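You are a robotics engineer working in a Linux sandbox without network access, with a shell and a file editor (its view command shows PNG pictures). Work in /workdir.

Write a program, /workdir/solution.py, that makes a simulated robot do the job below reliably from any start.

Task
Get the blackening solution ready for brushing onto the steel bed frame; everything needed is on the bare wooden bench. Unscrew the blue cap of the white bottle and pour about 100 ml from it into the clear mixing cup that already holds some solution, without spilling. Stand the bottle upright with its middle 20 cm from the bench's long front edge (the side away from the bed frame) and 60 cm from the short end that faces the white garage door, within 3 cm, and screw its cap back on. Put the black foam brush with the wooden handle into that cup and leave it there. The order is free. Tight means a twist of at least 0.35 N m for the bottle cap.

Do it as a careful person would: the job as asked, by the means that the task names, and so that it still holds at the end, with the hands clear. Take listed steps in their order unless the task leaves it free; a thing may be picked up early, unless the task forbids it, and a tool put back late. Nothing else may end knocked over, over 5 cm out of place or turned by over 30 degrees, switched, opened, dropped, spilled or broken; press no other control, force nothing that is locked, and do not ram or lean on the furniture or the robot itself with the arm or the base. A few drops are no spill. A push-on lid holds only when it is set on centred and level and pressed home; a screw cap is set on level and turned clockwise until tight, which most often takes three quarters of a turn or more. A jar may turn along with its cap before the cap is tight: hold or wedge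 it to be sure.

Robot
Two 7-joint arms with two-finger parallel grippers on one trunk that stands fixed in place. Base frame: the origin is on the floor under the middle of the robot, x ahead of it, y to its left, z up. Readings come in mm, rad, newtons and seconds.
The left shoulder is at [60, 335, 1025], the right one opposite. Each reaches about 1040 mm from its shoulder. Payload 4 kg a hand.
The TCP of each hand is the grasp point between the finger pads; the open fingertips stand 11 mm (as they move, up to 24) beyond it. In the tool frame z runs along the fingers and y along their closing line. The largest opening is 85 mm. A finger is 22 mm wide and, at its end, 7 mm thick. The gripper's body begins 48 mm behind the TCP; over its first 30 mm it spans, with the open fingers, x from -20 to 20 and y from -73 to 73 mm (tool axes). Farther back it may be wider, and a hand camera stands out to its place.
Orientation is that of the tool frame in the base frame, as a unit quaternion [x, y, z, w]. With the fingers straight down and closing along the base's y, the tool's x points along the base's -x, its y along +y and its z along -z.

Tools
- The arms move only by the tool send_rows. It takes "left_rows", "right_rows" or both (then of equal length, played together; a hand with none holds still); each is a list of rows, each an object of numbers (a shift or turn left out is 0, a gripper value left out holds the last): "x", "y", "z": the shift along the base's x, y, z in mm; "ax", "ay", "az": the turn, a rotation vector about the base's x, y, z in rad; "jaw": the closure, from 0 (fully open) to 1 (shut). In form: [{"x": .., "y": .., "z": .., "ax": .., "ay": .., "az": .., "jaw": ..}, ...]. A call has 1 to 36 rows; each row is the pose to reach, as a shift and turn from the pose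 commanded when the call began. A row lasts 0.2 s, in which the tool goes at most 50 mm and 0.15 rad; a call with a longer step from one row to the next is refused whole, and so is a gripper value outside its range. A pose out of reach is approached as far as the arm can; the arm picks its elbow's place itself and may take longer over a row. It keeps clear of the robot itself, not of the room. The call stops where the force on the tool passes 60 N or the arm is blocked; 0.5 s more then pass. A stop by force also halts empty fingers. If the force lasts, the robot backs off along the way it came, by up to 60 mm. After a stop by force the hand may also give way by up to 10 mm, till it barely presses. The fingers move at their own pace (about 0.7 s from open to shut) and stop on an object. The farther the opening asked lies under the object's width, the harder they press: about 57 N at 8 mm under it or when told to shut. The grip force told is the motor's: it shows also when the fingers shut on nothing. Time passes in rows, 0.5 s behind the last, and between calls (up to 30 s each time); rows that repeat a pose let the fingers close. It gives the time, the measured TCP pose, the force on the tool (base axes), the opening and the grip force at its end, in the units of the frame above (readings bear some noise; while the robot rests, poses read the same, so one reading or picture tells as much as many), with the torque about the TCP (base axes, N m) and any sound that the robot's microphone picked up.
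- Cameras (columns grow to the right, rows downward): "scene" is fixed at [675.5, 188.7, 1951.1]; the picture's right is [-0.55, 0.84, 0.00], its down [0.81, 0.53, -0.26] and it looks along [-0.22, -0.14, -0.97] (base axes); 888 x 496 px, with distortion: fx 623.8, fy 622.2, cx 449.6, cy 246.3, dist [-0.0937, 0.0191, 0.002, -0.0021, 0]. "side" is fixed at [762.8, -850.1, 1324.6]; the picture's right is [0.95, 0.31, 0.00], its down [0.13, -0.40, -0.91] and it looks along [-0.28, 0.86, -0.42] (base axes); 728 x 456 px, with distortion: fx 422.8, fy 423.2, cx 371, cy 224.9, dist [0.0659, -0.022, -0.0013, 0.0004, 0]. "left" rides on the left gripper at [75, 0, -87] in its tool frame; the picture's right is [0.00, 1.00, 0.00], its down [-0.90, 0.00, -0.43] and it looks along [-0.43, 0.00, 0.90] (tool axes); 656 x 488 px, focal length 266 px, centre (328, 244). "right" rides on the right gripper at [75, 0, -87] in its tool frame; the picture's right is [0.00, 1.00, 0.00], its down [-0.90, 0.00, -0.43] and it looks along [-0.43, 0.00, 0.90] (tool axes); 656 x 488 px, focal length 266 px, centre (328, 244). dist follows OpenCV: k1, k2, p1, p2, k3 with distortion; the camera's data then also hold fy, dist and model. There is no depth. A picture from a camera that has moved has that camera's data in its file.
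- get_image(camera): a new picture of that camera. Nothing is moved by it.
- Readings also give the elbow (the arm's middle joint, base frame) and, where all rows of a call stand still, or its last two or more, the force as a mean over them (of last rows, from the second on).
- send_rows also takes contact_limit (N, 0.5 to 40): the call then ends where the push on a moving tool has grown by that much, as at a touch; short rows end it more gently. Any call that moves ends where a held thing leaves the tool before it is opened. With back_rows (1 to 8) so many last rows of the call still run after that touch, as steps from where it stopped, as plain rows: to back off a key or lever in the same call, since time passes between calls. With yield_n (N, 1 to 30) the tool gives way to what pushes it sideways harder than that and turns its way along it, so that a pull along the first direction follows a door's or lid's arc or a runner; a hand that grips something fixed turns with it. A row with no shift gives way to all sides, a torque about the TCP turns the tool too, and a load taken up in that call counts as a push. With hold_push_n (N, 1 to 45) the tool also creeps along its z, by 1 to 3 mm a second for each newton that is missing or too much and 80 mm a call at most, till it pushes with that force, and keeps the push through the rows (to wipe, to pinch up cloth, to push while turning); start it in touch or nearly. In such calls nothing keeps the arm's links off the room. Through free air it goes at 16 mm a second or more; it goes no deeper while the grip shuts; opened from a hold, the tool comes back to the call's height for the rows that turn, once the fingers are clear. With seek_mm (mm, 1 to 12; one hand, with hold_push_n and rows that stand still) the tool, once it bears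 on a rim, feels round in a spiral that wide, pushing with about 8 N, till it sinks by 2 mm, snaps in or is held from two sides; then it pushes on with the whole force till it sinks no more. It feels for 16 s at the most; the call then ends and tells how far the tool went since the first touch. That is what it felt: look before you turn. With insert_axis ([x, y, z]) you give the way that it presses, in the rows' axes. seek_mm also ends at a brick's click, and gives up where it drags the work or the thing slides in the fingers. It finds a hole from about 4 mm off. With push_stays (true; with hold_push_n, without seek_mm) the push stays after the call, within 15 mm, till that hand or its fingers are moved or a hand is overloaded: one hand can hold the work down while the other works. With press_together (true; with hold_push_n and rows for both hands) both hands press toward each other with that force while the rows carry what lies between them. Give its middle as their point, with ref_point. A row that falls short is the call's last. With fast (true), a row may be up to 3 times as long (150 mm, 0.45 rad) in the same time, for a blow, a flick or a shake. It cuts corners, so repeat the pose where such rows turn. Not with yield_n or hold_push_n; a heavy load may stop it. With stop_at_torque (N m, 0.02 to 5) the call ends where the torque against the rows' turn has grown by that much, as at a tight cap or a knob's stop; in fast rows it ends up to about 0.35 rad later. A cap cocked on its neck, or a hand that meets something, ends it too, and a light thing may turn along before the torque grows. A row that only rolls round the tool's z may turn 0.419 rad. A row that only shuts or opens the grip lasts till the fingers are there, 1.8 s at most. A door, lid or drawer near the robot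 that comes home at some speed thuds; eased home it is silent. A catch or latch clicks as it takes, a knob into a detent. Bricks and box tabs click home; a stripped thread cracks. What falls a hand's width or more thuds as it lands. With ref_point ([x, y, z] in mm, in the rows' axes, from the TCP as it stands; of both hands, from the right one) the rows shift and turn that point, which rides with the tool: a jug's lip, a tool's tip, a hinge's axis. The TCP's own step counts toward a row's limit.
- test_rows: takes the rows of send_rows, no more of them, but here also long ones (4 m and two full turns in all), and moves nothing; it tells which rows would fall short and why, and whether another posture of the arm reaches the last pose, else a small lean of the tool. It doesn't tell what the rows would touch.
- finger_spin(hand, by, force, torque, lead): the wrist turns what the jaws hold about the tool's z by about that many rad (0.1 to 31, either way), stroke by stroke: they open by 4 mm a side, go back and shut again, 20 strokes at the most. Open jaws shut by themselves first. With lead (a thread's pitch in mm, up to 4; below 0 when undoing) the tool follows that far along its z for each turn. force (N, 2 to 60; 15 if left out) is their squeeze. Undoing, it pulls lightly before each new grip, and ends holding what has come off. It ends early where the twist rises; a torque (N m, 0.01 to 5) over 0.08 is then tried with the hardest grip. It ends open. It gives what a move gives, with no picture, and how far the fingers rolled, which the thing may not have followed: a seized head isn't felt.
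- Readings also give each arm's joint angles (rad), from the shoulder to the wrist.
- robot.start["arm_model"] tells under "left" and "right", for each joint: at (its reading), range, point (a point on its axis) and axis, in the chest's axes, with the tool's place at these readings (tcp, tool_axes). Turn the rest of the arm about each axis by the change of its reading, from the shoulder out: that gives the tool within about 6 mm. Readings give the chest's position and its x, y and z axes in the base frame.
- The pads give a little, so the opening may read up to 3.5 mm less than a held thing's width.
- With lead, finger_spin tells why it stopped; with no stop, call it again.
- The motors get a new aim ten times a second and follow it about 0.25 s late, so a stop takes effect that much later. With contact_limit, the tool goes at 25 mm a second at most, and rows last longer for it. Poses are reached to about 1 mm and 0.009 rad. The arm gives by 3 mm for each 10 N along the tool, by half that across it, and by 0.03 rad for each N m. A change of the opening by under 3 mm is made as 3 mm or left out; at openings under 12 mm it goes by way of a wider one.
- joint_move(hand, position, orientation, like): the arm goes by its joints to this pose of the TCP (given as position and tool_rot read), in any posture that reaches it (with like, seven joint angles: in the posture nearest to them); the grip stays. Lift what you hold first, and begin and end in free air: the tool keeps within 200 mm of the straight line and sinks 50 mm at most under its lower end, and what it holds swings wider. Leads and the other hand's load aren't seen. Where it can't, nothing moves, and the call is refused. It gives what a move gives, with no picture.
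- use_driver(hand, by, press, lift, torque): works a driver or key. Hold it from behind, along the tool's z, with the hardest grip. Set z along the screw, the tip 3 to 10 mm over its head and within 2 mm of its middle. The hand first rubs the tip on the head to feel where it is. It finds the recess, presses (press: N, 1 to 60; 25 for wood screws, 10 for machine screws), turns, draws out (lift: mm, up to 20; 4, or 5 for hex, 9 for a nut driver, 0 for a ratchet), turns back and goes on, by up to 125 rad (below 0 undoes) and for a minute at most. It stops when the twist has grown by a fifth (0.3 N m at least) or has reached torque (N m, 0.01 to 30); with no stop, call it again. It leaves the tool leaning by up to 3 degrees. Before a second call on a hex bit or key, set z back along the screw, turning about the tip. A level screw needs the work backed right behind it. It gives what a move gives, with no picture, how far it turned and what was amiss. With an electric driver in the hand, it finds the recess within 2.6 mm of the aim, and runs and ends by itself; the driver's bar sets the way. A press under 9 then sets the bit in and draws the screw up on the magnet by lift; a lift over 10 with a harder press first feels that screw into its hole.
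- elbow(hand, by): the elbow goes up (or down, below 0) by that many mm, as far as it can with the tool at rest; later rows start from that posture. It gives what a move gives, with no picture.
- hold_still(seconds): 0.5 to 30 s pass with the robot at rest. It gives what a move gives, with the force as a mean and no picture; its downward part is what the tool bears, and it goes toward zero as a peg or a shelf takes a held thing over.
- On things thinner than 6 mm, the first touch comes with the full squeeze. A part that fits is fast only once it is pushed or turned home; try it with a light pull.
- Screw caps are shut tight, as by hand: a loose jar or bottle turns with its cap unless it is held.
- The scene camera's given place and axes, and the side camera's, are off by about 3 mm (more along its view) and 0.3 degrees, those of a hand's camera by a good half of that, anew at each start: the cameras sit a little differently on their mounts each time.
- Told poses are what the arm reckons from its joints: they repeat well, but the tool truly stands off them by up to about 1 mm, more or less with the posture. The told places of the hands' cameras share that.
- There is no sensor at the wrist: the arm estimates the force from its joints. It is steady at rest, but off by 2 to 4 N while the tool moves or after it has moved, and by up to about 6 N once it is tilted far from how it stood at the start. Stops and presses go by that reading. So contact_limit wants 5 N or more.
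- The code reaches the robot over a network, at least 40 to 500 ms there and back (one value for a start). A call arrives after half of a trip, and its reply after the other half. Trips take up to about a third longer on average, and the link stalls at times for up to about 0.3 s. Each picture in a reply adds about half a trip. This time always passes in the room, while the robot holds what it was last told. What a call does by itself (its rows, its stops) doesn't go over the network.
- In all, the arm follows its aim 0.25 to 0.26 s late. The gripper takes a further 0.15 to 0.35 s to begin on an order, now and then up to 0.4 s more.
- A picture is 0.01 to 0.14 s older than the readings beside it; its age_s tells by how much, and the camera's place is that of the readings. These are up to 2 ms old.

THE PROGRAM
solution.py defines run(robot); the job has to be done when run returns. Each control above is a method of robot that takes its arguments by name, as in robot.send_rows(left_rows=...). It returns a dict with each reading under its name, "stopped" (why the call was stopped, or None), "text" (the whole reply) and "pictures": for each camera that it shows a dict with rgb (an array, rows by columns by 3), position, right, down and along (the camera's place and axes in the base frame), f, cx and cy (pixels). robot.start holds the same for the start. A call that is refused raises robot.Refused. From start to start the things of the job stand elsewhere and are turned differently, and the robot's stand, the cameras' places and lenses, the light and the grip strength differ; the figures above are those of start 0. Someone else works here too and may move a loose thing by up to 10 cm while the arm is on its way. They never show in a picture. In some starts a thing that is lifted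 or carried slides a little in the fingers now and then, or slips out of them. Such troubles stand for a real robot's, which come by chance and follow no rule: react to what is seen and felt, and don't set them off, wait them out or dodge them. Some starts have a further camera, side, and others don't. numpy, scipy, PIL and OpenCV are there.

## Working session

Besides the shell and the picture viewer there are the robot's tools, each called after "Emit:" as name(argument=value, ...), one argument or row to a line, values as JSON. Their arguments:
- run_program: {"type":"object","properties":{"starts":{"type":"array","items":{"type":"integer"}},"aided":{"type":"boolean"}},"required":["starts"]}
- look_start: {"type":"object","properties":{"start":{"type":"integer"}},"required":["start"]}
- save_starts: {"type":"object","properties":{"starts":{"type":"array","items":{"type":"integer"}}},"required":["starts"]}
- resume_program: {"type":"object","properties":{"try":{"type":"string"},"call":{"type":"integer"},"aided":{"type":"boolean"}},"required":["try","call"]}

Start 0 reads:
clock: 0.0
left_position: [395.9, 233.8, 1174.0]
left_tool_rot: [0.0, 1.0, 0.0, 0.0]
left_force: [0.0, 0.0, 0.0]
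left_ft_torque: [0.0, 0.0, 0.0]
left_grip_width: 85.2
left_grasp_force: 0.0
left_joint angles: [0.087, 0.098, -0.215, 1.349, 0.021, 1.698, 2.843]
left_elbow: [100.0, 332.1, 1444.0]
right_position: [357.8, -114.7, 1213.6]
right_tool_rot: [0.002, 1.0, 0.0, -0.002]
right_force: [0.0, 0.0, 0.0]
right_ft_torque: [0.0, 0.0, 0.0]
right_grip_width: 85.2
right_grasp_force: 0.0
right_joint angles: [0.574, 0.157, -0.061, 1.147, 0.009, 1.84, 2.506]
right_elbow: [117.9, -299.2, 1440.0]
chest position: [0.2, 0.1, 1024.7]
chest axes: [[1.0, -0.0002, 0.0], [0.0002, 1.0, 0.0], [0.0, 0.0, 1.0]]
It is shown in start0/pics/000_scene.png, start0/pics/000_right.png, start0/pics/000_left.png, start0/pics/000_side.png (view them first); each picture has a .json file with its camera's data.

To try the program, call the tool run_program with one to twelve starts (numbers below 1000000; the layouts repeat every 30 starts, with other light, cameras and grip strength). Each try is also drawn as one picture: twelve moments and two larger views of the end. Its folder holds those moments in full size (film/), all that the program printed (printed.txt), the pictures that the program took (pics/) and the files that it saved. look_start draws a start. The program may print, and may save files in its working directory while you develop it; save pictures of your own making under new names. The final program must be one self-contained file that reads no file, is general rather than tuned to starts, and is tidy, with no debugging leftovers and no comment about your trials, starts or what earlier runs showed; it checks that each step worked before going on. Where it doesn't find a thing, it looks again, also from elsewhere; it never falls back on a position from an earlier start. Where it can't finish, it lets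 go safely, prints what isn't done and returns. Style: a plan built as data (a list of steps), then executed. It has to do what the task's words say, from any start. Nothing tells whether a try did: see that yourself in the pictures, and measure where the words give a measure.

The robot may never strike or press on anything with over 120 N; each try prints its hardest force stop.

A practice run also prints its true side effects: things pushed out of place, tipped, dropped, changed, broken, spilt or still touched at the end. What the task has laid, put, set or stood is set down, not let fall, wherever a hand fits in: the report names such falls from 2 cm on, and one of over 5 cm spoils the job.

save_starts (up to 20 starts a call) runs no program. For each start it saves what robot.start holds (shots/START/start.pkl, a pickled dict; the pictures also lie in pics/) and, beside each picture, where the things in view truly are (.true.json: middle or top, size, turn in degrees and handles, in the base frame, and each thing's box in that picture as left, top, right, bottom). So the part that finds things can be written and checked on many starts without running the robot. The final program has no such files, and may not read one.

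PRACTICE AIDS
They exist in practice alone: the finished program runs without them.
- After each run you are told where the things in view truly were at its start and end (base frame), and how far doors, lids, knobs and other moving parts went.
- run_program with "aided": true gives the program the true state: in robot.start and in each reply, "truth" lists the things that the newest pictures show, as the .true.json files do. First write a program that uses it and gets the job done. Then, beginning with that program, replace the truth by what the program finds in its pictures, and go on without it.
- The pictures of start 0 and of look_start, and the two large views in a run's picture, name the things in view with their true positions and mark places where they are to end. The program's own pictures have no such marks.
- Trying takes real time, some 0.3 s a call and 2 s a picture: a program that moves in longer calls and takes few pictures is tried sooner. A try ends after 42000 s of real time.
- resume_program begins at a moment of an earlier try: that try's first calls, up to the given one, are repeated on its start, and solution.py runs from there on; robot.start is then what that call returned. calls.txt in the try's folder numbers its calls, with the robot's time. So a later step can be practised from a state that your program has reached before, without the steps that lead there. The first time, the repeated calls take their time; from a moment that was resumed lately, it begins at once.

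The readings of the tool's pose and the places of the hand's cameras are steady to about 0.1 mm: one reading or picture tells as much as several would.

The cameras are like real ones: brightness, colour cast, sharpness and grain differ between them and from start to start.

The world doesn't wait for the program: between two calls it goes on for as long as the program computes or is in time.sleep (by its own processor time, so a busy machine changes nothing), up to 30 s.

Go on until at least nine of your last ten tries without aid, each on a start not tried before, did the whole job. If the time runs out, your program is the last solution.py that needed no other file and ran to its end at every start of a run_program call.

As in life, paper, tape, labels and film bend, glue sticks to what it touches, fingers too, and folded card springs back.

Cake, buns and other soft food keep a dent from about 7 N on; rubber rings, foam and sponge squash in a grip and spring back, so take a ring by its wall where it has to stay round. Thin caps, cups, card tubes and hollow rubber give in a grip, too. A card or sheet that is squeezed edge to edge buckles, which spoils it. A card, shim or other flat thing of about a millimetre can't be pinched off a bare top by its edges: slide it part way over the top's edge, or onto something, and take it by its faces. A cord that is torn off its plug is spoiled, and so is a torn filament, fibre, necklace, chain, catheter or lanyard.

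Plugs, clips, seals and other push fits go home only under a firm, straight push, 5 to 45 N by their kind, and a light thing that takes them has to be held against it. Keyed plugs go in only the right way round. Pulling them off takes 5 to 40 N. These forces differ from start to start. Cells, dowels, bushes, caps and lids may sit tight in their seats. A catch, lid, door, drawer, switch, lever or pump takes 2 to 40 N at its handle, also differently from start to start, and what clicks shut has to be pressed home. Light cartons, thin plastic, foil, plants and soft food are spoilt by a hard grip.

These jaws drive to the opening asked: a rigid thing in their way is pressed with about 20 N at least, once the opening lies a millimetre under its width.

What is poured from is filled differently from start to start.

```bash
cd /workdir; ls -laR . | head -50; cat start0/pics/*.json; nproc; free -g; python3 -c "import cv2, scipy, numpy; print(cv2.__version__, scipy.__version__, numpy.__version__)"
```

```text
.:
total 16
drwxr-xr-x  4 agent agent 4096 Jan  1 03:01 .
drwxr-xr-x 22 root  root  4096 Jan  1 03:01 ..
drwxr-xr-x  2 agent agent 4096 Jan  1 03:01 pics
drwxr-xr-x  3 agent agent 4096 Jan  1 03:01 start0

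./pics:
total 8
drwxr-xr-x 2 agent agent 4096 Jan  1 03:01 .
drwxr-xr-x 4 agent agent 4096 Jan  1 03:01 ..

./start0:
total 12
drwxr-xr-x 3 agent agent 4096 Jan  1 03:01 .
drwxr-xr-x 4 agent agent 4096 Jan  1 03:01 ..
drwxr-xr-x 2 agent agent 4096 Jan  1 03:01 pics

./start0/pics:
total 1864
drwxr-xr-x 2 agent agent   4096 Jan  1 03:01 .
drwxr-xr-x 3 agent agent   4096 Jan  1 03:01 ..
-rw-r--r-- 1 agent agent    190 Jan  1  1970 000_left.json
-rw-r--r-- 1 agent agent 423311 Jan  1  1970 000_left.png
-rw-r--r-- 1 agent agent    195 Jan  1  1970 000_right.json
-rw-r--r-- 1 agent agent 463766 Jan  1  1970 000_right.png
-rw-r--r-- 1 agent agent    273 Jan  1  1970 000_scene.json
-rw-r--r-- 1 agent agent 606408 Jan  1  1970 000_scene.png
-rw-r--r-- 1 agent agent    274 Jan  1  1970 000_side.json
-rw-r--r-- 1 agent agent 377158 Jan  1  1970 000_side.png
{"position": [321.5, 233.3, 1261.5], "right": [-0.0007, 1.0, 0.0014], "down": [0.9032, 0.0, 0.4292], "along": [0.4293, 0.0016, -0.9032], "f": 265.5, "cx": 328.0, "cy": 244.0, "age_s": 0.095}{"position": [281.7, -114.9, 1301.1], "right": [0.0019, 1.0, 0.0005], "down": [0.9045, -0.0019, 0.4265], "along": [0.4265, -0.0004, -0.9045], "f": 265.5, "cx": 328.0, "cy": 244.0, "age_s": 0.097}{"position": [675.5, 188.7, 1951.1], "right": [-0.5485, 0.8362, 0.0], "down": [0.8077, 0.5298, -0.2586], "along": [-0.2162, -0.1418, -0.966], "f": 623.8, "cx": 449.6, "cy": 246.3, "fy": 622.2, "dist": [-0.0937, 0.0191, 0.002, -0.0021, 0], "model": "radial", "age_s": 0.088}{"position": [762.8, -850.1, 1324.6], "right": [0.9497, 0.3133, 0.0], "down": [0.1326, -0.4019, -0.9061], "along": [-0.2838, 0.8605, -0.4232], "f": 422.8, "cx": 371.0, "cy": 224.9, "fy": 423.2, "dist": [0.0659, -0.022, -0.0013, 0.0004, 0], "model": "radial", "age_s": 0.092}2
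               total        used        free      shared  buff/cache   available
Mem:               3           0           3           0           0           3
Swap:              0           0           0
4.12.0 1.16.1 2.3.5
```

View /workdir/start0/pics/000_scene.png

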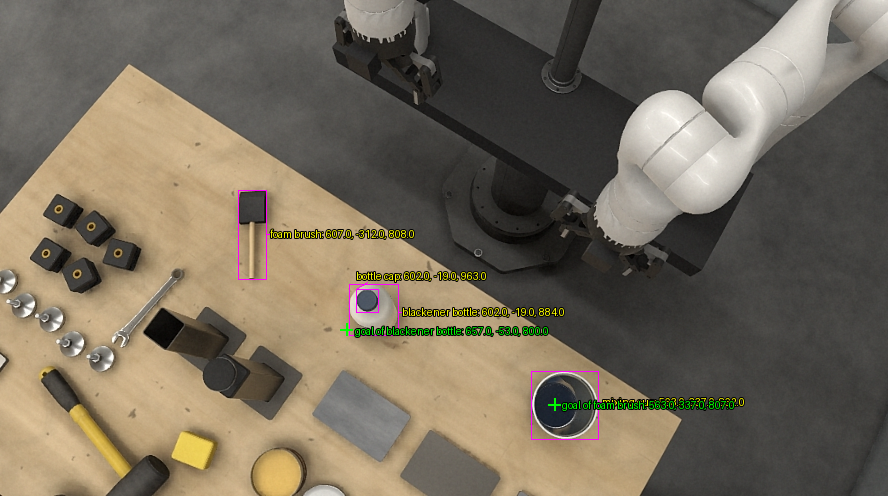

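View /workdir/start0/pics/000_side.png

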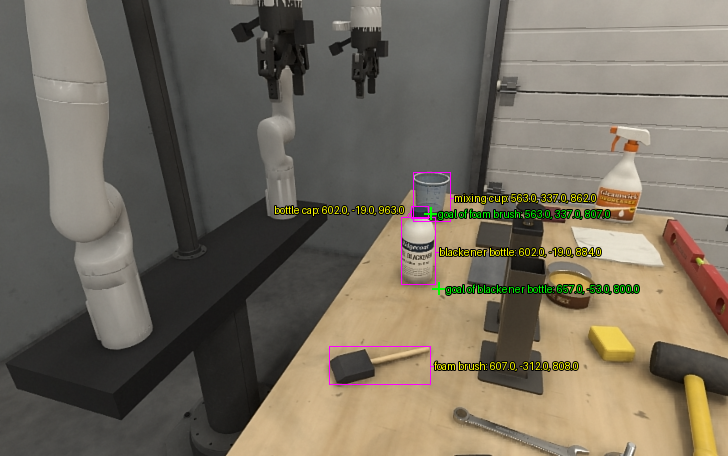

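View /workdir/start0/pics/000_left.png

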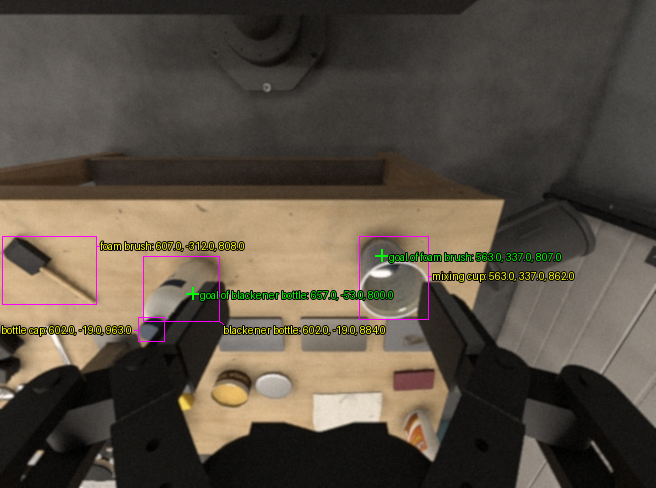

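View /workdir/start0/pics/000_right.png

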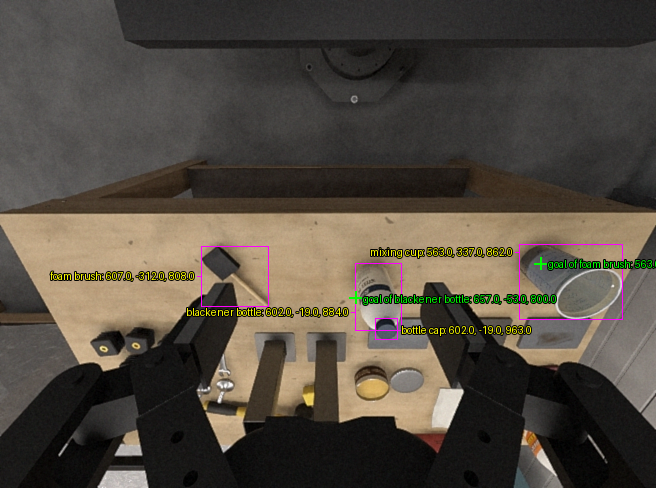

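Emit:
save_starts(
  starts=[0,1,2,3,4,5,6,7,8,9,10,11,12,13,14,15,16,17,18,19],
)

```text
shots/0: start.pkl, pics/000_scene.true.json, pics/000_right.true.json, pics/000_left.true.json, pics/000_side.true.json
shots/1: start.pkl, pics/000_scene.true.json, pics/000_right.true.json, pics/000_left.true.json, pics/000_side.true.json
shots/2: start.pkl, pics/000_scene.true.json, pics/000_right.true.json, pics/000_left.true.json, pics/000_side.true.json
shots/3: start.pkl, pics/000_scene.true.json, pics/000_right.true.json, pics/000_left.true.json, pics/000_side.true.json
shots/4: start.pkl, pics/000_scene.true.json, pics/000_right.true.json, pics/000_left.true.json, pics/000_side.true.json
shots/5: start.pkl, pics/000_scene.true.json, pics/000_right.true.json, pics/000_left.true.json, pics/000_side.true.json
shots/6: start.pkl, pics/000_scene.true.json, pics/000_right.true.json, pics/000_left.true.json, pics/000_side.true.json
shots/7: start.pkl, pics/000_scene.true.json, pics/000_right.true.json, pics/000_left.true.json, pics/000_side.true.json
shots/8: start.pkl, pics/000_scene.true.json, pics/000_right.true.json, pics/000_left.true.json, pics/000_side.true.json
shots/9: start.pkl, pics/000_scene.true.json, pics/000_right.true.json, pics/000_left.true.json, pics/000_side.true.json
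shots/10: start.pkl, pics/000_scene.true.json, pics/000_right.true.json, pics/000_left.true.json, pics/000_side.true.json
shots/11: start.pkl, pics/000_scene.true.json, pics/000_right.true.json, pics/000_left.true.json, pics/000_side.true.json
shots/12: start.pkl, pics/000_scene.true.json, pics/000_right.true.json, pics/000_left.true.json, pics/000_side.true.json
shots/13: start.pkl, pics/000_scene.true.json, pics/000_right.true.json, pics/000_left.true.json, pics/000_side.true.json
shots/14: start.pkl, pics/000_scene.true.json, pics/000_right.true.json, pics/000_left.true.json, pics/000_side.true.json
shots/15: start.pkl, pics/000_scene.true.json, pics/000_right.true.json, pics/000_left.true.json, pics/000_side.true.json
shots/16: start.pkl, pics/000_scene.true.json, pics/000_right.true.json, pics/000_left.true.json, pics/000_side.true.json
shots/17: start.pkl, pics/000_scene.true.json, pics/000_right.true.json, pics/000_left.true.json, pics/000_side.true.json
shots/18: start.pkl, pics/000_scene.true.json, pics/000_right.true.json, pics/000_left.true.json, pics/000_side.true.json
shots/19: start.pkl, pics/000_scene.true.json, pics/000_right.true.json, pics/000_left.true.json, pics/000_side.true.json
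```

```bash
cd /workdir; ls; ls shots | head -30; ls -R shots/0
```

```text
pics
shots
start0
0
1
10
11
12
13
14
15
16
17
18
19
2
3
4
5
6
7
8
9
shots/0:
pics
start.pkl

shots/0/pics:
000_left.json
000_left.png
000_left.true.json
000_right.json
000_right.png
000_right.true.json
000_scene.json
000_scene.png
000_scene.true.json
000_side.json
000_side.png
000_side.true.json
```

Emit:
save_starts(
  starts=[20,21,22,23,24,25,26,27,28,29,30,31,32,33,34,35,36,37,38,39],
)

```text
shots/20: start.pkl, pics/000_scene.true.json, pics/000_right.true.json, pics/000_left.true.json, pics/000_side.true.json
shots/21: start.pkl, pics/000_scene.true.json, pics/000_right.true.json, pics/000_left.true.json, pics/000_side.true.json
shots/22: start.pkl, pics/000_scene.true.json, pics/000_right.true.json, pics/000_left.true.json, pics/000_side.true.json
shots/23: start.pkl, pics/000_scene.true.json, pics/000_right.true.json, pics/000_left.true.json, pics/000_side.true.json
shots/24: start.pkl, pics/000_scene.true.json, pics/000_right.true.json, pics/000_left.true.json, pics/000_side.true.json
shots/25: start.pkl, pics/000_scene.true.json, pics/000_right.true.json, pics/000_left.true.json, pics/000_side.true.json
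shots/26: start.pkl, pics/000_scene.true.json, pics/000_right.true.json, pics/000_left.true.json, pics/000_side.true.json
shots/27: start.pkl, pics/000_scene.true.json, pics/000_right.true.json, pics/000_left.true.json, pics/000_side.true.json
shots/28: start.pkl, pics/000_scene.true.json, pics/000_right.true.json, pics/000_left.true.json, pics/000_side.true.json
shots/29: start.pkl, pics/000_scene.true.json, pics/000_right.true.json, pics/000_left.true.json, pics/000_side.true.json
shots/30: start.pkl, pics/000_scene.true.json, pics/000_right.true.json, pics/000_left.true.json, pics/000_side.true.json
shots/31: start.pkl, pics/000_scene.true.json, pics/000_right.true.json, pics/000_left.true.json, pics/000_side.true.json
shots/32: start.pkl, pics/000_scene.true.json, pics/000_right.true.json, pics/000_left.true.json, pics/000_side.true.json
shots/33: start.pkl, pics/000_scene.true.json, pics/000_right.true.json, pics/000_left.true.json, pics/000_side.true.json
shots/34: start.pkl, pics/000_scene.true.json, pics/000_right.true.json, pics/000_left.true.json, pics/000_side.true.json
shots/35: start.pkl, pics/000_scene.true.json, pics/000_right.true.json, pics/000_left.true.json, pics/000_side.true.json
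shots/36: start.pkl, pics/000_scene.true.json, pics/000_right.true.json, pics/000_left.true.json, pics/000_side.true.json
shots/37: start.pkl, pics/000_scene.true.json, pics/000_right.true.json, pics/000_left.true.json, pics/000_side.true.json
shots/38: start.pkl, pics/000_scene.true.json, pics/000_right.true.json, pics/000_left.true.json, pics/000_side.true.json
shots/39: start.pkl, pics/000_scene.true.json, pics/000_right.true.json, pics/000_left.true.json, pics/000_side.true.json
```

```bash
cd /workdir; cat shots/0/pics/000_scene.true.json; echo; cat shots/0/pics/000_right.true.json; echo; python3 -c "
import pickle
d=pickle.load(open('shots/0/start.pkl','rb'))
for k,v in d.items():
    if k=='pictures':
        for c,p in v.items(): print(c,{a:(b if a!='rgb' else b.shape) for a,b in p.items()})
    else: print(k,':',v)
"
```

```text
{"time_s": 0.0, "things": [{"name": "blackener bottle", "centre": [602.0, -19.0, 884.0], "size": [72.0, 72.0, 168.0], "yaw": -2.0, "tilt": 0, "foot_top_z": [800.0, 968.0], "box": [349, 284, 398, 335]}, {"name": "mixing cup", "centre": [563.0, 337.0, 862.0], "size": [101.0, 98.0, 124.0], "yaw": -122.0, "tilt": 0, "foot_top_z": [800.0, 924.0], "box": [531, 371, 598, 439]}, {"name": "bare bench top", "top": [855.0, -115.0, 800.0], "size": [1290.0, 760.0], "yaw": -90.0}, {"name": "foam brush", "centre": [607.0, -312.0, 808.0], "size": [175.0, 50.0, 16.0], "yaw": -143.0, "tilt": 0, "foot_top_z": [800.0, 816.0], "box": [238, 190, 266, 279]}, {"name": "bottle cap", "centre": [602.0, -19.0, 963.0], "size": [33.0, 33.0, 16.0], "yaw": -2.0, "tilt": 0, "foot_top_z": [955.0, 971.0], "box": [356, 289, 378, 312]}]}
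{"time_s": 0.0, "things": [{"name": "blackener bottle", "centre": [602.0, -19.0, 884.0], "size": [72.0, 72.0, 168.0], "yaw": -2.0, "tilt": 0, "foot_top_z": [800.0, 968.0], "box": [355, 263, 401, 330]}, {"name": "mixing cup", "centre": [563.0, 337.0, 862.0], "size": [101.0, 98.0, 124.0], "yaw": -122.0, "tilt": 0, "foot_top_z": [800.0, 924.0], "box": [519, 244, 622, 319]}, {"name": "bare bench top", "top": [855.0, -115.0, 800.0], "size": [1290.0, 760.0], "yaw": -90.0}, {"name": "foam brush", "centre": [607.0, -312.0, 808.0], "size": [175.0, 50.0, 16.0], "yaw": -143.0, "tilt": 0, "foot_top_z": [800.0, 816.0], "box": [201, 246, 268, 306]}, {"name": "bottle cap", "centre": [602.0, -19.0, 963.0], "size": [33.0, 33.0, 16.0], "yaw": -2.0, "tilt": 0, "foot_top_z": [955.0, 971.0], "box": [375, 318, 397, 339]}]}
stopped : None
text : clock: 0.0
left_position: [395.9, 233.8, 1174.0]
left_tool_rot: [0.0, 1.0, 0.0, 0.0]
left_force: [0.0, 0.0, 0.0]
left_ft_torque: [0.0, 0.0, 0.0]
left_grip_width: 85.2
left_grasp_force: 0.0
left_joint angles: [0.087, 0.098, -0.215, 1.349, 0.021, 1.698, 2.843]
left_elbow: [100.0, 332.1, 1444.0]
right_position: [357.8, -114.7, 1213.6]
right_tool_rot: [0.002, 1.0, 0.0, -0.002]
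right_force: [0.0, 0.0, 0.0]
right_ft_torque: [0.0, 0.0, 0.0]
right_grip_width: 85.2
right_grasp_force: 0.0
right_joint angles: [0.574, 0.157, -0.061, 1.147, 0.009, 1.84, 2.506]
right_elbow: [117.9, -299.2, 1440.0]
chest position: [0.2, 0.1, 1024.7]
chest axes: [[1.0, -0.0002, 0.0], [0.0002, 1.0, 0.0], [0.0, 0.0, 1.0]]
clock : 0.0
left_position : [395.9, 233.8, 1174.0]
left_tool_rot : [0.0, 1.0, 0.0, 0.0]
left_force : [0.0, 0.0, 0.0]
left_ft_torque : [0.0, 0.0, 0.0]
left_grip_width : 85.2
left_grasp_force : 0.0
left_joint angles : [0.087, 0.098, -0.215, 1.349, 0.021, 1.698, 2.843]
left_elbow : [100.0, 332.1, 1444.0]
right_position : [357.8, -114.7, 1213.6]
right_tool_rot : [0.002, 1.0, 0.0, -0.002]
right_force : [0.0, 0.0, 0.0]
right_ft_torque : [0.0, 0.0, 0.0]
right_grip_width : 85.2
right_grasp_force : 0.0
right_joint angles : [0.574, 0.157, -0.061, 1.147, 0.009, 1.84, 2.506]
right_elbow : [117.9, -299.2, 1440.0]
chest position : [0.2, 0.1, 1024.7]
chest axes : [[1.0, -0.0002, 0.0], [0.0002, 1.0, 0.0], [0.0, 0.0, 1.0]]
scene {'position': array([ 675.5,  188.7, 1951.1]), 'right': array([-0.5485,  0.8362,  0.    ]), 'down': array([ 0.8077,  0.5298, -0.2586]), 'along': array([-0.2162, -0.1418, -0.966 ]), 'f': 623.8, 'cx': 449.6, 'cy': 246.3, 'fy': 622.2, 'dist': array([-0.0937,  0.0191,  0.002 , -0.0021,  0.    ]), 'model': 'radial', 'age_s': 0.088, 'rgb': (496, 888, 3)}
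right {'position': array([ 281.7, -114.9, 1301.1]), 'right': array([1.9e-03, 1.0e+00, 5.0e-04]), 'down': array([ 0.9045, -0.0019,  0.4265]), 'along': array([ 4.265e-01, -4.000e-04, -9.045e-01]), 'f': 265.5, 'cx': 328.0, 'cy': 244.0, 'age_s': 0.097, 'rgb': (488, 656, 3)}
left {'position': array([ 321.5,  233.3, 1261.5]), 'right': array([-7.0e-04,  1.0e+00,  1.4e-03]), 'down': array([0.9032, 0.    , 0.4292]), 'along': array([ 0.4293,  0.0016, -0.9032]), 'f': 265.5, 'cx': 328.0, 'cy': 244.0, 'age_s': 0.095, 'rgb': (488, 656, 3)}
side {'position': array([ 762.8, -850.1, 1324.6]), 'right': array([0.9497, 0.3133, 0.    ]), 'down': array([ 0.1326, -0.4019, -0.9061]), 'along': array([-0.2838,  0.8605, -0.4232]), 'f': 422.8, 'cx': 371.0, 'cy': 224.9, 'fy': 423.2, 'dist': array([ 0.0659, -0.022 , -0.0013,  0.0004,  0.    ]), 'model': 'radial', 'age_s': 0.092, 'rgb': (456, 728, 3)}
arm_model : {'left': {'at': [0.08744, 0.09739, -0.21502, 1.34914, 0.02077, 1.69751, 2.84314], 'range': [[-3.05433, 3.05433], [-2.19911, 2.19911], [-3.05433, 3.05433], [0.03491, 2.53073], [-3.05433, 3.05433], [-2.04204, 2.04204], [-3.05433, 3.05433]], 'point': [[60.0, 330.0, -128.4], [60.5, 335.4, 0.0], [81.4, 339.9, 209.4], [99.9, 332.1, 418.9], [295.6, 265.1, 445.4], [396.0, 234.0, 458.7], [395.9, 233.9, 291.3]], 'axis': [[0.0, 0.0, -1.0], [0.0873, 0.9962, 0.0], [0.0968, -0.0085, 0.9953], [0.2967, 0.9547, -0.0207], [0.9481, -0.2919, 0.1263], [0.2943, 0.9557, -0.0001], [-0.0001, 0.0, -1.0]], 'slides': [False, False, False, False, False, False, False], 'tcp': [395.9, 233.9, 149.2], 'tool_axes': [[-1.0, 0.0003, 0.0001], [0.0003, 1.0, 0.0], [-0.0001, 0.0, -1.0]]}, 'right': {'at': [0.57334, 0.15778, -0.06126, 1.14686, 0.00838, 1.8401, 2.50682], 'range': [[-3.05433, 3.05433], [-2.19911, 2.19911], [-3.05433, 3.05433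], [0.03491, 2.53073], [-3.05433, 3.05433], [-2.04204, 2.04204], [-3.05433, 3.05433]], 'point': [[60.0, -330.0, -128.4], [62.9, -334.5, 0.0], [94.1, -321.9, 207.8], [118.1, -298.9, 415.6], [276.7, -175.1, 470.5], [359.1, -114.6, 498.4], [358.4, -114.5, 331.0]], 'axis': [[0.0, 0.0, 1.0], [-0.5425, 0.8401, 0.0], [-0.132, -0.0852, -0.9876], [-0.5923, 0.8056, 0.0096], [-0.7787, -0.5694, -0.2633], [-0.5906, 0.807, 0.0015], [0.0032, 0.0005, 1.0]], 'slides': [False, False, False, False, False, False, False], 'tcp': [358.0, -114.6, 188.9], 'tool_axes': [[-1.0, 0.003, 0.0032], [0.003, 1.0, -0.0005], [-0.0032, -0.0005, -1.0]]}}
```

```bash
cd /workdir; cat > tab.py <<'E'
import pickle, json, glob, numpy as np
for s in range(40):
    d=pickle.load(open(f'shots/{s}/start.pkl','rb'))
    T={}
    for f in glob.glob(f'shots/{s}/pics/*.true.json'):
        for t in json.load(open(f))['things']: T[t['name']]=t
    b=T['bare bench top']
    def g(n):
        t=T.get(n)
        return None if t is None else (t['centre'],t['size'],t['yaw'])
    print(s,'bench',b['top'],b['size'],b['yaw'],list(d['pictures']))
    print('   bot',g('blackener bottle'),'cap',g('bottle cap'))
    print('   cup',g('mixing cup'),'brush',g('foam brush'))
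    print('   L',d['left_position'],'R',d['right_position'],d['chest position'], [k for k in T if k not in ('bare bench top','blackener bottle','bottle cap','mixing cup','foam brush')])
E
python3 tab.py
```

```text
0 bench [855.0, -115.0, 800.0] [1290.0, 760.0] -90.0 ['scene', 'right', 'left', 'side']
   bot ([602.0, -19.0, 884.0], [72.0, 72.0, 168.0], -2.0) cap ([602.0, -19.0, 963.0], [33.0, 33.0, 16.0], -2.0)
   cup ([563.0, 337.0, 862.0], [101.0, 98.0, 124.0], -122.0) brush ([607.0, -312.0, 808.0], [175.0, 50.0, 16.0], -143.0)
   L [395.9, 233.8, 1174.0] R [357.8, -114.7, 1213.6] [0.2, 0.1, 1024.7] []
1 bench [855.0, -65.0, 800.0] [1290.0, 760.0] -90.0 ['scene', 'right', 'left', 'side']
   bot ([666.0, -140.0, 884.0], [72.0, 72.0, 168.0], -5.0) cap ([666.0, -140.0, 963.0], [33.0, 33.0, 16.0], -5.0)
   cup ([607.0, 358.0, 862.0], [101.0, 98.0, 124.0], -92.0) brush ([606.0, -284.0, 808.0], [175.0, 50.0, 16.0], -8.0)
   L [345.0, 149.7, 1216.7] R [408.0, -211.7, 1135.1] [0.1, -0.0, 1024.9] ['levelling foot']
2 bench [905.0, -115.0, 800.0] [1290.0, 760.0] -90.0 ['scene', 'right', 'left', 'side']
   bot ([727.0, -157.0, 884.0], [72.0, 72.0, 168.0], -87.0) cap ([727.0, -157.0, 963.0], [33.0, 33.0, 16.0], -87.0)
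   cup ([597.0, 124.0, 862.0], [101.0, 98.0, 124.0], -175.0) brush ([704.0, -305.0, 808.0], [175.0, 50.0, 16.0], 60.0)
   L [369.4, 75.0, 1135.6] R [414.6, -199.6, 1157.0] [0.1, 0.1, 1024.8] []
3 bench [955.0, -165.0, 800.0] [1290.0, 760.0] -90.0 ['scene', 'right', 'left', 'side']
   bot ([677.0, -25.0, 884.0], [72.0, 72.0, 168.0], -90.0) cap ([677.0, -25.0, 963.0], [33.0, 33.0, 16.0], -90.0)
   cup ([682.0, 354.0, 862.0], [101.0, 98.0, 124.0], 3.0) brush ([716.0, -264.0, 808.0], [175.0, 50.0, 16.0], -112.0)
   L [339.0, 163.2, 1189.6] R [357.0, -118.9, 1209.4] [0.0, 0.1, 1024.9] []
4 bench [955.0, -115.0, 800.0] [1290.0, 760.0] -90.0 ['scene', 'right', 'left', 'side']
   bot ([691.0, 119.0, 884.0], [72.0, 72.0, 168.0], 88.0) cap ([691.0, 119.0, 963.0], [33.0, 33.0, 16.0], 88.0)
   cup ([696.0, 340.0, 862.0], [101.0, 98.0, 124.0], -150.0) brush ([727.0, -449.0, 808.0], [175.0, 50.0, 16.0], -133.0)
   L [340.3, 160.7, 1197.7] R [368.7, -74.9, 1135.2] [-0.0, -0.1, 1025.0] []
5 bench [955.0, -115.0, 800.0] [1290.0, 760.0] -90.0 ['scene', 'right', 'left', 'side']
   bot ([641.0, 5.0, 884.0], [72.0, 72.0, 168.0], -160.0) cap ([641.0, 5.0, 963.0], [33.0, 33.0, 16.0], -160.0)
   cup ([762.0, 239.0, 862.0], [101.0, 98.0, 124.0], -39.0) brush ([671.0, -344.0, 808.0], [175.0, 50.0, 16.0], 69.0)
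   L [419.6, 188.1, 1135.6] R [362.0, -102.5, 1217.7] [0.0, 0.0, 1024.9] []
6 bench [905.0, -115.0, 800.0] [1290.0, 760.0] -90.0 ['scene', 'right', 'left', 'side']
   bot ([638.0, 238.0, 884.0], [72.0, 72.0, 168.0], 80.0) cap ([638.0, 238.0, 963.0], [33.0, 33.0, 16.0], 80.0)
   cup ([630.0, 407.0, 862.0], [101.0, 98.0, 124.0], 125.0) brush ([556.0, -417.0, 808.0], [175.0, 50.0, 16.0], 98.0)
   L [289.4, 239.9, 1234.6] R [365.9, -87.0, 1192.0] [-0.0, -0.1, 1024.8] []
7 bench [905.0, -115.0, 800.0] [1290.0, 760.0] -90.0 ['scene', 'right', 'left', 'side']
   bot ([585.0, -82.0, 884.0], [72.0, 72.0, 168.0], 21.0) cap ([585.0, -82.0, 963.0], [33.0, 33.0, 16.0], 21.0)
   cup ([554.0, 115.0, 862.0], [101.0, 98.0, 124.0], -10.0) brush ([692.0, -272.0, 808.0], [175.0, 50.0, 16.0], -133.0)
   L [437.3, 142.1, 1134.9] R [339.0, -164.0, 1219.9] [-0.1, -0.0, 1024.7] []
8 bench [955.0, -115.0, 800.0] [1290.0, 760.0] -90.0 ['scene', 'right', 'left', 'side']
   bot ([759.0, 84.0, 884.0], [72.0, 72.0, 168.0], 29.0) cap ([759.0, 84.0, 963.0], [33.0, 33.0, 16.0], 29.0)
   cup ([631.0, 342.0, 862.0], [101.0, 98.0, 124.0], 82.0) brush ([797.0, -263.0, 808.0], [175.0, 50.0, 16.0], -116.0)
   L [395.5, 234.6, 1134.9] R [357.4, -116.9, 1167.9] [-0.0, 0.1, 1024.8] []
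9 bench [905.0, -165.0, 800.0] [1290.0, 760.0] -90.0 ['scene', 'right', 'left', 'side']
   bot ([568.0, -116.0, 884.0], [72.0, 72.0, 168.0], 117.0) cap ([568.0, -116.0, 963.0], [33.0, 33.0, 16.0], 117.0)
   cup ([641.0, 52.0, 862.0], [101.0, 98.0, 124.0], 28.0) brush ([631.0, -527.0, 808.0], [175.0, 50.0, 16.0], 171.0)
   L [371.9, 55.9, 1135.4] R [317.7, -202.1, 1225.7] [-0.1, -0.0, 1024.7] []
10 bench [905.0, -115.0, 800.0] [1290.0, 760.0] -90.0 ['scene', 'right', 'left', 'side']
   bot ([696.0, -2.0, 884.0], [72.0, 72.0, 168.0], 18.0) cap ([696.0, -2.0, 963.0], [33.0, 33.0, 16.0], 18.0)
   cup ([651.0, 238.0, 862.0], [101.0, 98.0, 124.0], 132.0) brush ([668.0, -248.0, 808.0], [175.0, 50.0, 16.0], 170.0)
   L [354.2, 126.9, 1200.6] R [419.2, -189.3, 1135.2] [0.0, -0.2, 1024.6] []
11 bench [855.0, -65.0, 800.0] [1290.0, 760.0] -90.0 ['scene', 'right', 'left', 'side']
   bot ([502.0, 19.0, 884.0], [72.0, 72.0, 168.0], 0.0) cap ([502.0, 19.0, 963.0], [33.0, 33.0, 16.0], 0.0)
   cup ([621.0, 499.0, 862.0], [101.0, 98.0, 124.0], -131.0) brush ([602.0, -373.0, 808.0], [175.0, 50.0, 16.0], 72.0)
   L [406.9, 214.7, 1135.4] R [366.0, -86.4, 1135.1] [0.1, -0.0, 1025.0] ['levelling foot']
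12 bench [955.0, -115.0, 800.0] [1290.0, 760.0] -90.0 ['scene', 'right', 'left', 'side']
   bot ([757.0, 12.0, 884.0], [72.0, 72.0, 168.0], 86.0) cap ([757.0, 12.0, 963.0], [33.0, 33.0, 16.0], 86.0)
   cup ([695.0, 415.0, 862.0], [101.0, 98.0, 124.0], -42.0) brush ([683.0, -314.0, 808.0], [175.0, 50.0, 16.0], 177.0)
   L [325.3, 187.4, 1193.4] R [368.0, -79.5, 1135.1] [0.1, 0.1, 1024.9] []
13 bench [905.0, -165.0, 800.0] [1290.0, 760.0] -90.0 ['scene', 'right', 'left', 'side']
   bot ([657.0, -63.0, 884.0], [72.0, 72.0, 168.0], 1.0) cap ([657.0, -63.0, 963.0], [33.0, 33.0, 16.0], 1.0)
   cup ([609.0, 124.0, 862.0], [101.0, 98.0, 124.0], -122.0) brush ([659.0, -397.0, 808.0], [175.0, 50.0, 16.0], 39.0)
   L [445.5, 113.9, 1134.8] R [408.0, -211.5, 1159.5] [-0.0, 0.2, 1024.8] []
14 bench [905.0, -165.0, 800.0] [1290.0, 760.0] -90.0 ['scene', 'right', 'left', 'side']
   bot ([641.0, -106.0, 884.0], [72.0, 72.0, 168.0], 71.0) cap ([641.0, -106.0, 963.0], [33.0, 33.0, 16.0], 71.0)
   cup ([609.0, 251.0, 862.0], [101.0, 98.0, 124.0], -106.0) brush ([661.0, -480.0, 808.0], [175.0, 50.0, 16.0], -12.0)
   L [440.9, 130.9, 1134.2] R [347.9, -144.1, 1165.6] [0.0, -0.1, 1024.8] []
15 bench [955.0, -65.0, 800.0] [1290.0, 760.0] -90.0 ['scene', 'right', 'left', 'side']
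   bot ([605.0, 139.0, 884.0], [72.0, 72.0, 168.0], 118.0) cap ([605.0, 139.0, 963.0], [33.0, 33.0, 16.0], 118.0)
   cup ([623.0, 325.0, 862.0], [101.0, 98.0, 124.0], 176.0) brush ([761.0, -222.0, 808.0], [175.0, 50.0, 16.0], -89.0)
   L [446.4, 310.5, 1135.1] R [366.5, -85.1, 1135.1] [-0.0, 0.0, 1024.8] []
16 bench [855.0, -115.0, 800.0] [1290.0, 760.0] -90.0 ['scene', 'right', 'left', 'side']
   bot ([683.0, -90.0, 884.0], [72.0, 72.0, 168.0], -161.0) cap ([683.0, -90.0, 963.0], [33.0, 33.0, 16.0], -161.0)
   cup ([514.0, 256.0, 862.0], [101.0, 98.0, 124.0], 129.0) brush ([592.0, -467.0, 808.0], [175.0, 50.0, 16.0], 76.0)
   L [360.8, 107.5, 1173.4] R [343.3, -154.0, 1194.6] [0.2, -0.0, 1024.6] []Traceback (most recent call last):
  File "/workdir/tab.py", line 7, in <module>
    b=T['bare bench top']
      ~^^^^^^^^^^^^^^^^^^
KeyError: 'bare bench top'
```

```bash
cd /workdir; cat > tab.py <<'E'
import pickle, json, glob, numpy as np
def truth(s):
    T={}
    for f in glob.glob(f'shots/{s}/pics/*.true.json'):
        for t in json.load(open(f))['things']: T[t['name']]=t
    return T
if __name__=='__main__':
  for s in range(40):
    d=pickle.load(open(f'shots/{s}/start.pkl','rb'))
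    T=truth(s)
    b=T.get('bare bench top')
    def g(n):
        t=T.get(n)
        return None if t is None else (t['centre'][:2],t['yaw'])
    print(s,'bench',b and (b['top'],b['yaw']),len(d['pictures']),'bot',g('blackener bottle'),'cup',g('mixing cup'),'brush',g('foam brush'),[(k,T[k].get('centre')) for k in T if k not in ('bare bench top','blackener bottle','bottle cap','mixing cup','foam brush')])
E
python3 tab.py
python3 - <<'E'
import cv2, numpy as np
for k in range(0,30,6):
    ims=[cv2.resize(cv2.imread(f'/workdir/shots/{s}/pics/000_scene.png'),(888,496)) for s in range(k,k+6)]
    for i,im in enumerate(ims): cv2.putText(im,str(k+i),(10,30),0,1,(0,255,255),2)
    cv2.imwrite(f'/workdir/pics/m_scene_{k}.png',np.vstack([np.hstack(ims[i:i+2]) for i in (0,2,4)]))
E
```

```text
0 bench ([855.0, -115.0, 800.0], -90.0) 4 bot ([602.0, -19.0], -2.0) cup ([563.0, 337.0], -122.0) brush ([607.0, -312.0], -143.0) []
1 bench ([855.0, -65.0, 800.0], -90.0) 4 bot ([666.0, -140.0], -5.0) cup ([607.0, 358.0], -92.0) brush ([606.0, -284.0], -8.0) [('levelling foot', [817.0, -70.0, 1017.0])]
2 bench ([905.0, -115.0, 800.0], -90.0) 4 bot ([727.0, -157.0], -87.0) cup ([597.0, 124.0], -175.0) brush ([704.0, -305.0], 60.0) []
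3 bench ([955.0, -165.0, 800.0], -90.0) 4 bot ([677.0, -25.0], -90.0) cup ([682.0, 354.0], 3.0) brush ([716.0, -264.0], -112.0) []
4 bench ([955.0, -115.0, 800.0], -90.0) 4 bot ([691.0, 119.0], 88.0) cup ([696.0, 340.0], -150.0) brush ([727.0, -449.0], -133.0) []
5 bench ([955.0, -115.0, 800.0], -90.0) 4 bot ([641.0, 5.0], -160.0) cup ([762.0, 239.0], -39.0) brush ([671.0, -344.0], 69.0) []
6 bench ([905.0, -115.0, 800.0], -90.0) 4 bot ([638.0, 238.0], 80.0) cup ([630.0, 407.0], 125.0) brush ([556.0, -417.0], 98.0) []
7 bench ([905.0, -115.0, 800.0], -90.0) 4 bot ([585.0, -82.0], 21.0) cup ([554.0, 115.0], -10.0) brush ([692.0, -272.0], -133.0) []
8 bench ([955.0, -115.0, 800.0], -90.0) 4 bot ([759.0, 84.0], 29.0) cup ([631.0, 342.0], 82.0) brush ([797.0, -263.0], -116.0) []
9 bench ([905.0, -165.0, 800.0], -90.0) 4 bot ([568.0, -116.0], 117.0) cup ([641.0, 52.0], 28.0) brush ([631.0, -527.0], 171.0) []
10 bench ([905.0, -115.0, 800.0], -90.0) 4 bot ([696.0, -2.0], 18.0) cup ([651.0, 238.0], 132.0) brush ([668.0, -248.0], 170.0) []
11 bench ([855.0, -65.0, 800.0], -90.0) 4 bot ([502.0, 19.0], 0.0) cup ([621.0, 499.0], -131.0) brush ([602.0, -373.0], 72.0) [('levelling foot', [802.0, -70.0, 1017.0])]
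12 bench ([955.0, -115.0, 800.0], -90.0) 4 bot ([757.0, 12.0], 86.0) cup ([695.0, 415.0], -42.0) brush ([683.0, -314.0], 177.0) []
13 bench ([905.0, -165.0, 800.0], -90.0) 4 bot ([657.0, -63.0], 1.0) cup ([609.0, 124.0], -122.0) brush ([659.0, -397.0], 39.0) []
14 bench ([905.0, -165.0, 800.0], -90.0) 4 bot ([641.0, -106.0], 71.0) cup ([609.0, 251.0], -106.0) brush ([661.0, -480.0], -12.0) []
15 bench ([955.0, -65.0, 800.0], -90.0) 4 bot ([605.0, 139.0], 118.0) cup ([623.0, 325.0], 176.0) brush ([761.0, -222.0], -89.0) []
16 bench ([855.0, -115.0, 800.0], -90.0) 4 bot ([683.0, -90.0], -161.0) cup ([514.0, 256.0], 129.0) brush ([592.0, -467.0], 76.0) []
17 bench None 4 bot ([699.0, -185.0], -26.0) cup ([684.0, 109.0], 158.0) brush ([615.0, -409.0], -126.0) []
18 bench None 4 bot ([697.0, 62.0], 165.0) cup ([571.0, 69.0], -150.0) brush ([631.0, -195.0], 29.0) [('levelling foot', [860.0, -120.0, 1017.0])]
19 bench ([855.0, -165.0, 800.0], -90.0) 4 bot ([680.0, -247.0], -14.0) cup ([600.0, 38.0], 152.0) brush ([521.0, -532.0], 45.0) []
20 bench ([905.0, -65.0, 800.0], -90.0) 4 bot ([601.0, 88.0], -129.0) cup ([560.0, 345.0], 72.0) brush ([608.0, -209.0], -42.0) []
21 bench ([905.0, -65.0, 800.0], -90.0) 4 bot ([551.0, 78.0], -56.0) cup ([611.0, 259.0], -104.0) brush ([625.0, -318.0], 48.0) []
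22 bench ([905.0, -165.0, 800.0], -90.0) 4 bot ([622.0, 34.0], 164.0) cup ([690.0, 307.0], -24.0) brush ([550.0, -328.0], -108.0) []
23 bench ([955.0, -115.0, 800.0], -90.0) 4 bot ([601.0, 207.0], 91.0) cup ([715.0, 102.0], -102.0) brush ([596.0, 14.0], -103.0) []
24 bench ([905.0, -65.0, 800.0], -90.0) 4 bot ([678.0, 120.0], -6.0) cup ([552.0, 334.0], -110.0) brush ([588.0, -360.0], -155.0) []
25 bench ([905.0, -165.0, 800.0], -90.0) 4 bot ([688.0, -25.0], 178.0) cup ([600.0, 321.0], -172.0) brush ([672.0, -290.0], 82.0) []
26 bench ([905.0, -115.0, 800.0], -90.0) 4 bot ([583.0, 13.0], 173.0) cup ([671.0, 136.0], 104.0) brush ([607.0, -263.0], 145.0) []
27 bench ([955.0, -115.0, 800.0], -90.0) 4 bot ([744.0, 98.0], 93.0) cup ([597.0, 362.0], 3.0) brush ([690.0, -414.0], -154.0) []
28 bench ([955.0, -65.0, 800.0], -90.0) 4 bot ([683.0, 19.0], 22.0) cup ([747.0, 160.0], 93.0) brush ([757.0, -254.0], -115.0) []
29 bench ([955.0, -115.0, 800.0], -90.0) 4 bot ([673.0, 23.0], -178.0) cup ([729.0, 310.0], 166.0) brush ([591.0, -343.0], -103.0) []
30 bench ([855.0, -115.0, 800.0], -90.0) 4 bot ([602.0, -19.0], -2.0) cup ([563.0, 337.0], -122.0) brush ([607.0, -311.0], -143.0) [('levelling foot', [816.0, -120.0, 1017.0]), ('hammer-in insert', [816.0, -120.0, 991.0])]
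31 bench ([855.0, -65.0, 800.0], -90.0) 4 bot ([666.0, -140.0], -5.0) cup ([607.0, 358.0], -92.0) brush ([606.0, -284.0], -9.0) []
32 bench ([905.0, -115.0, 800.0], -90.0) 4 bot ([727.0, -157.0], -87.0) cup ([597.0, 124.0], -174.0) brush ([704.0, -305.0], 60.0) []
33 bench ([955.0, -165.0, 800.0], -90.0) 4 bot ([677.0, -25.0], -90.0) cup ([682.0, 354.0], 3.0) brush ([716.0, -264.0], -112.0) []
34 bench ([955.0, -115.0, 800.0], -90.0) 4 bot ([691.0, 119.0], 88.0) cup ([696.0, 340.0], -150.0) brush ([727.0, -449.0], -133.0) []
35 bench ([955.0, -115.0, 800.0], -90.0) 4 bot ([641.0, 5.0], -160.0) cup ([762.0, 239.0], -39.0) brush ([671.0, -344.0], 69.0) []
36 bench ([905.0, -115.0, 800.0], -90.0) 4 bot ([638.0, 238.0], 80.0) cup ([630.0, 407.0], 125.0) brush ([556.0, -417.0], 98.0) []
37 bench ([905.0, -115.0, 800.0], -90.0) 4 bot ([585.0, -82.0], 21.0) cup ([554.0, 115.0], -10.0) brush ([692.0, -272.0], -133.0) []
38 bench ([955.0, -115.0, 800.0], -90.0) 4 bot ([759.0, 84.0], 29.0) cup ([631.0, 342.0], 82.0) brush ([797.0, -263.0], -116.0) []
39 bench ([905.0, -165.0, 800.0], -90.0) 4 bot ([568.0, -116.0], 117.0) cup ([641.0, 52.0], 28.0) brush ([632.0, -526.0], 171.0) []
```

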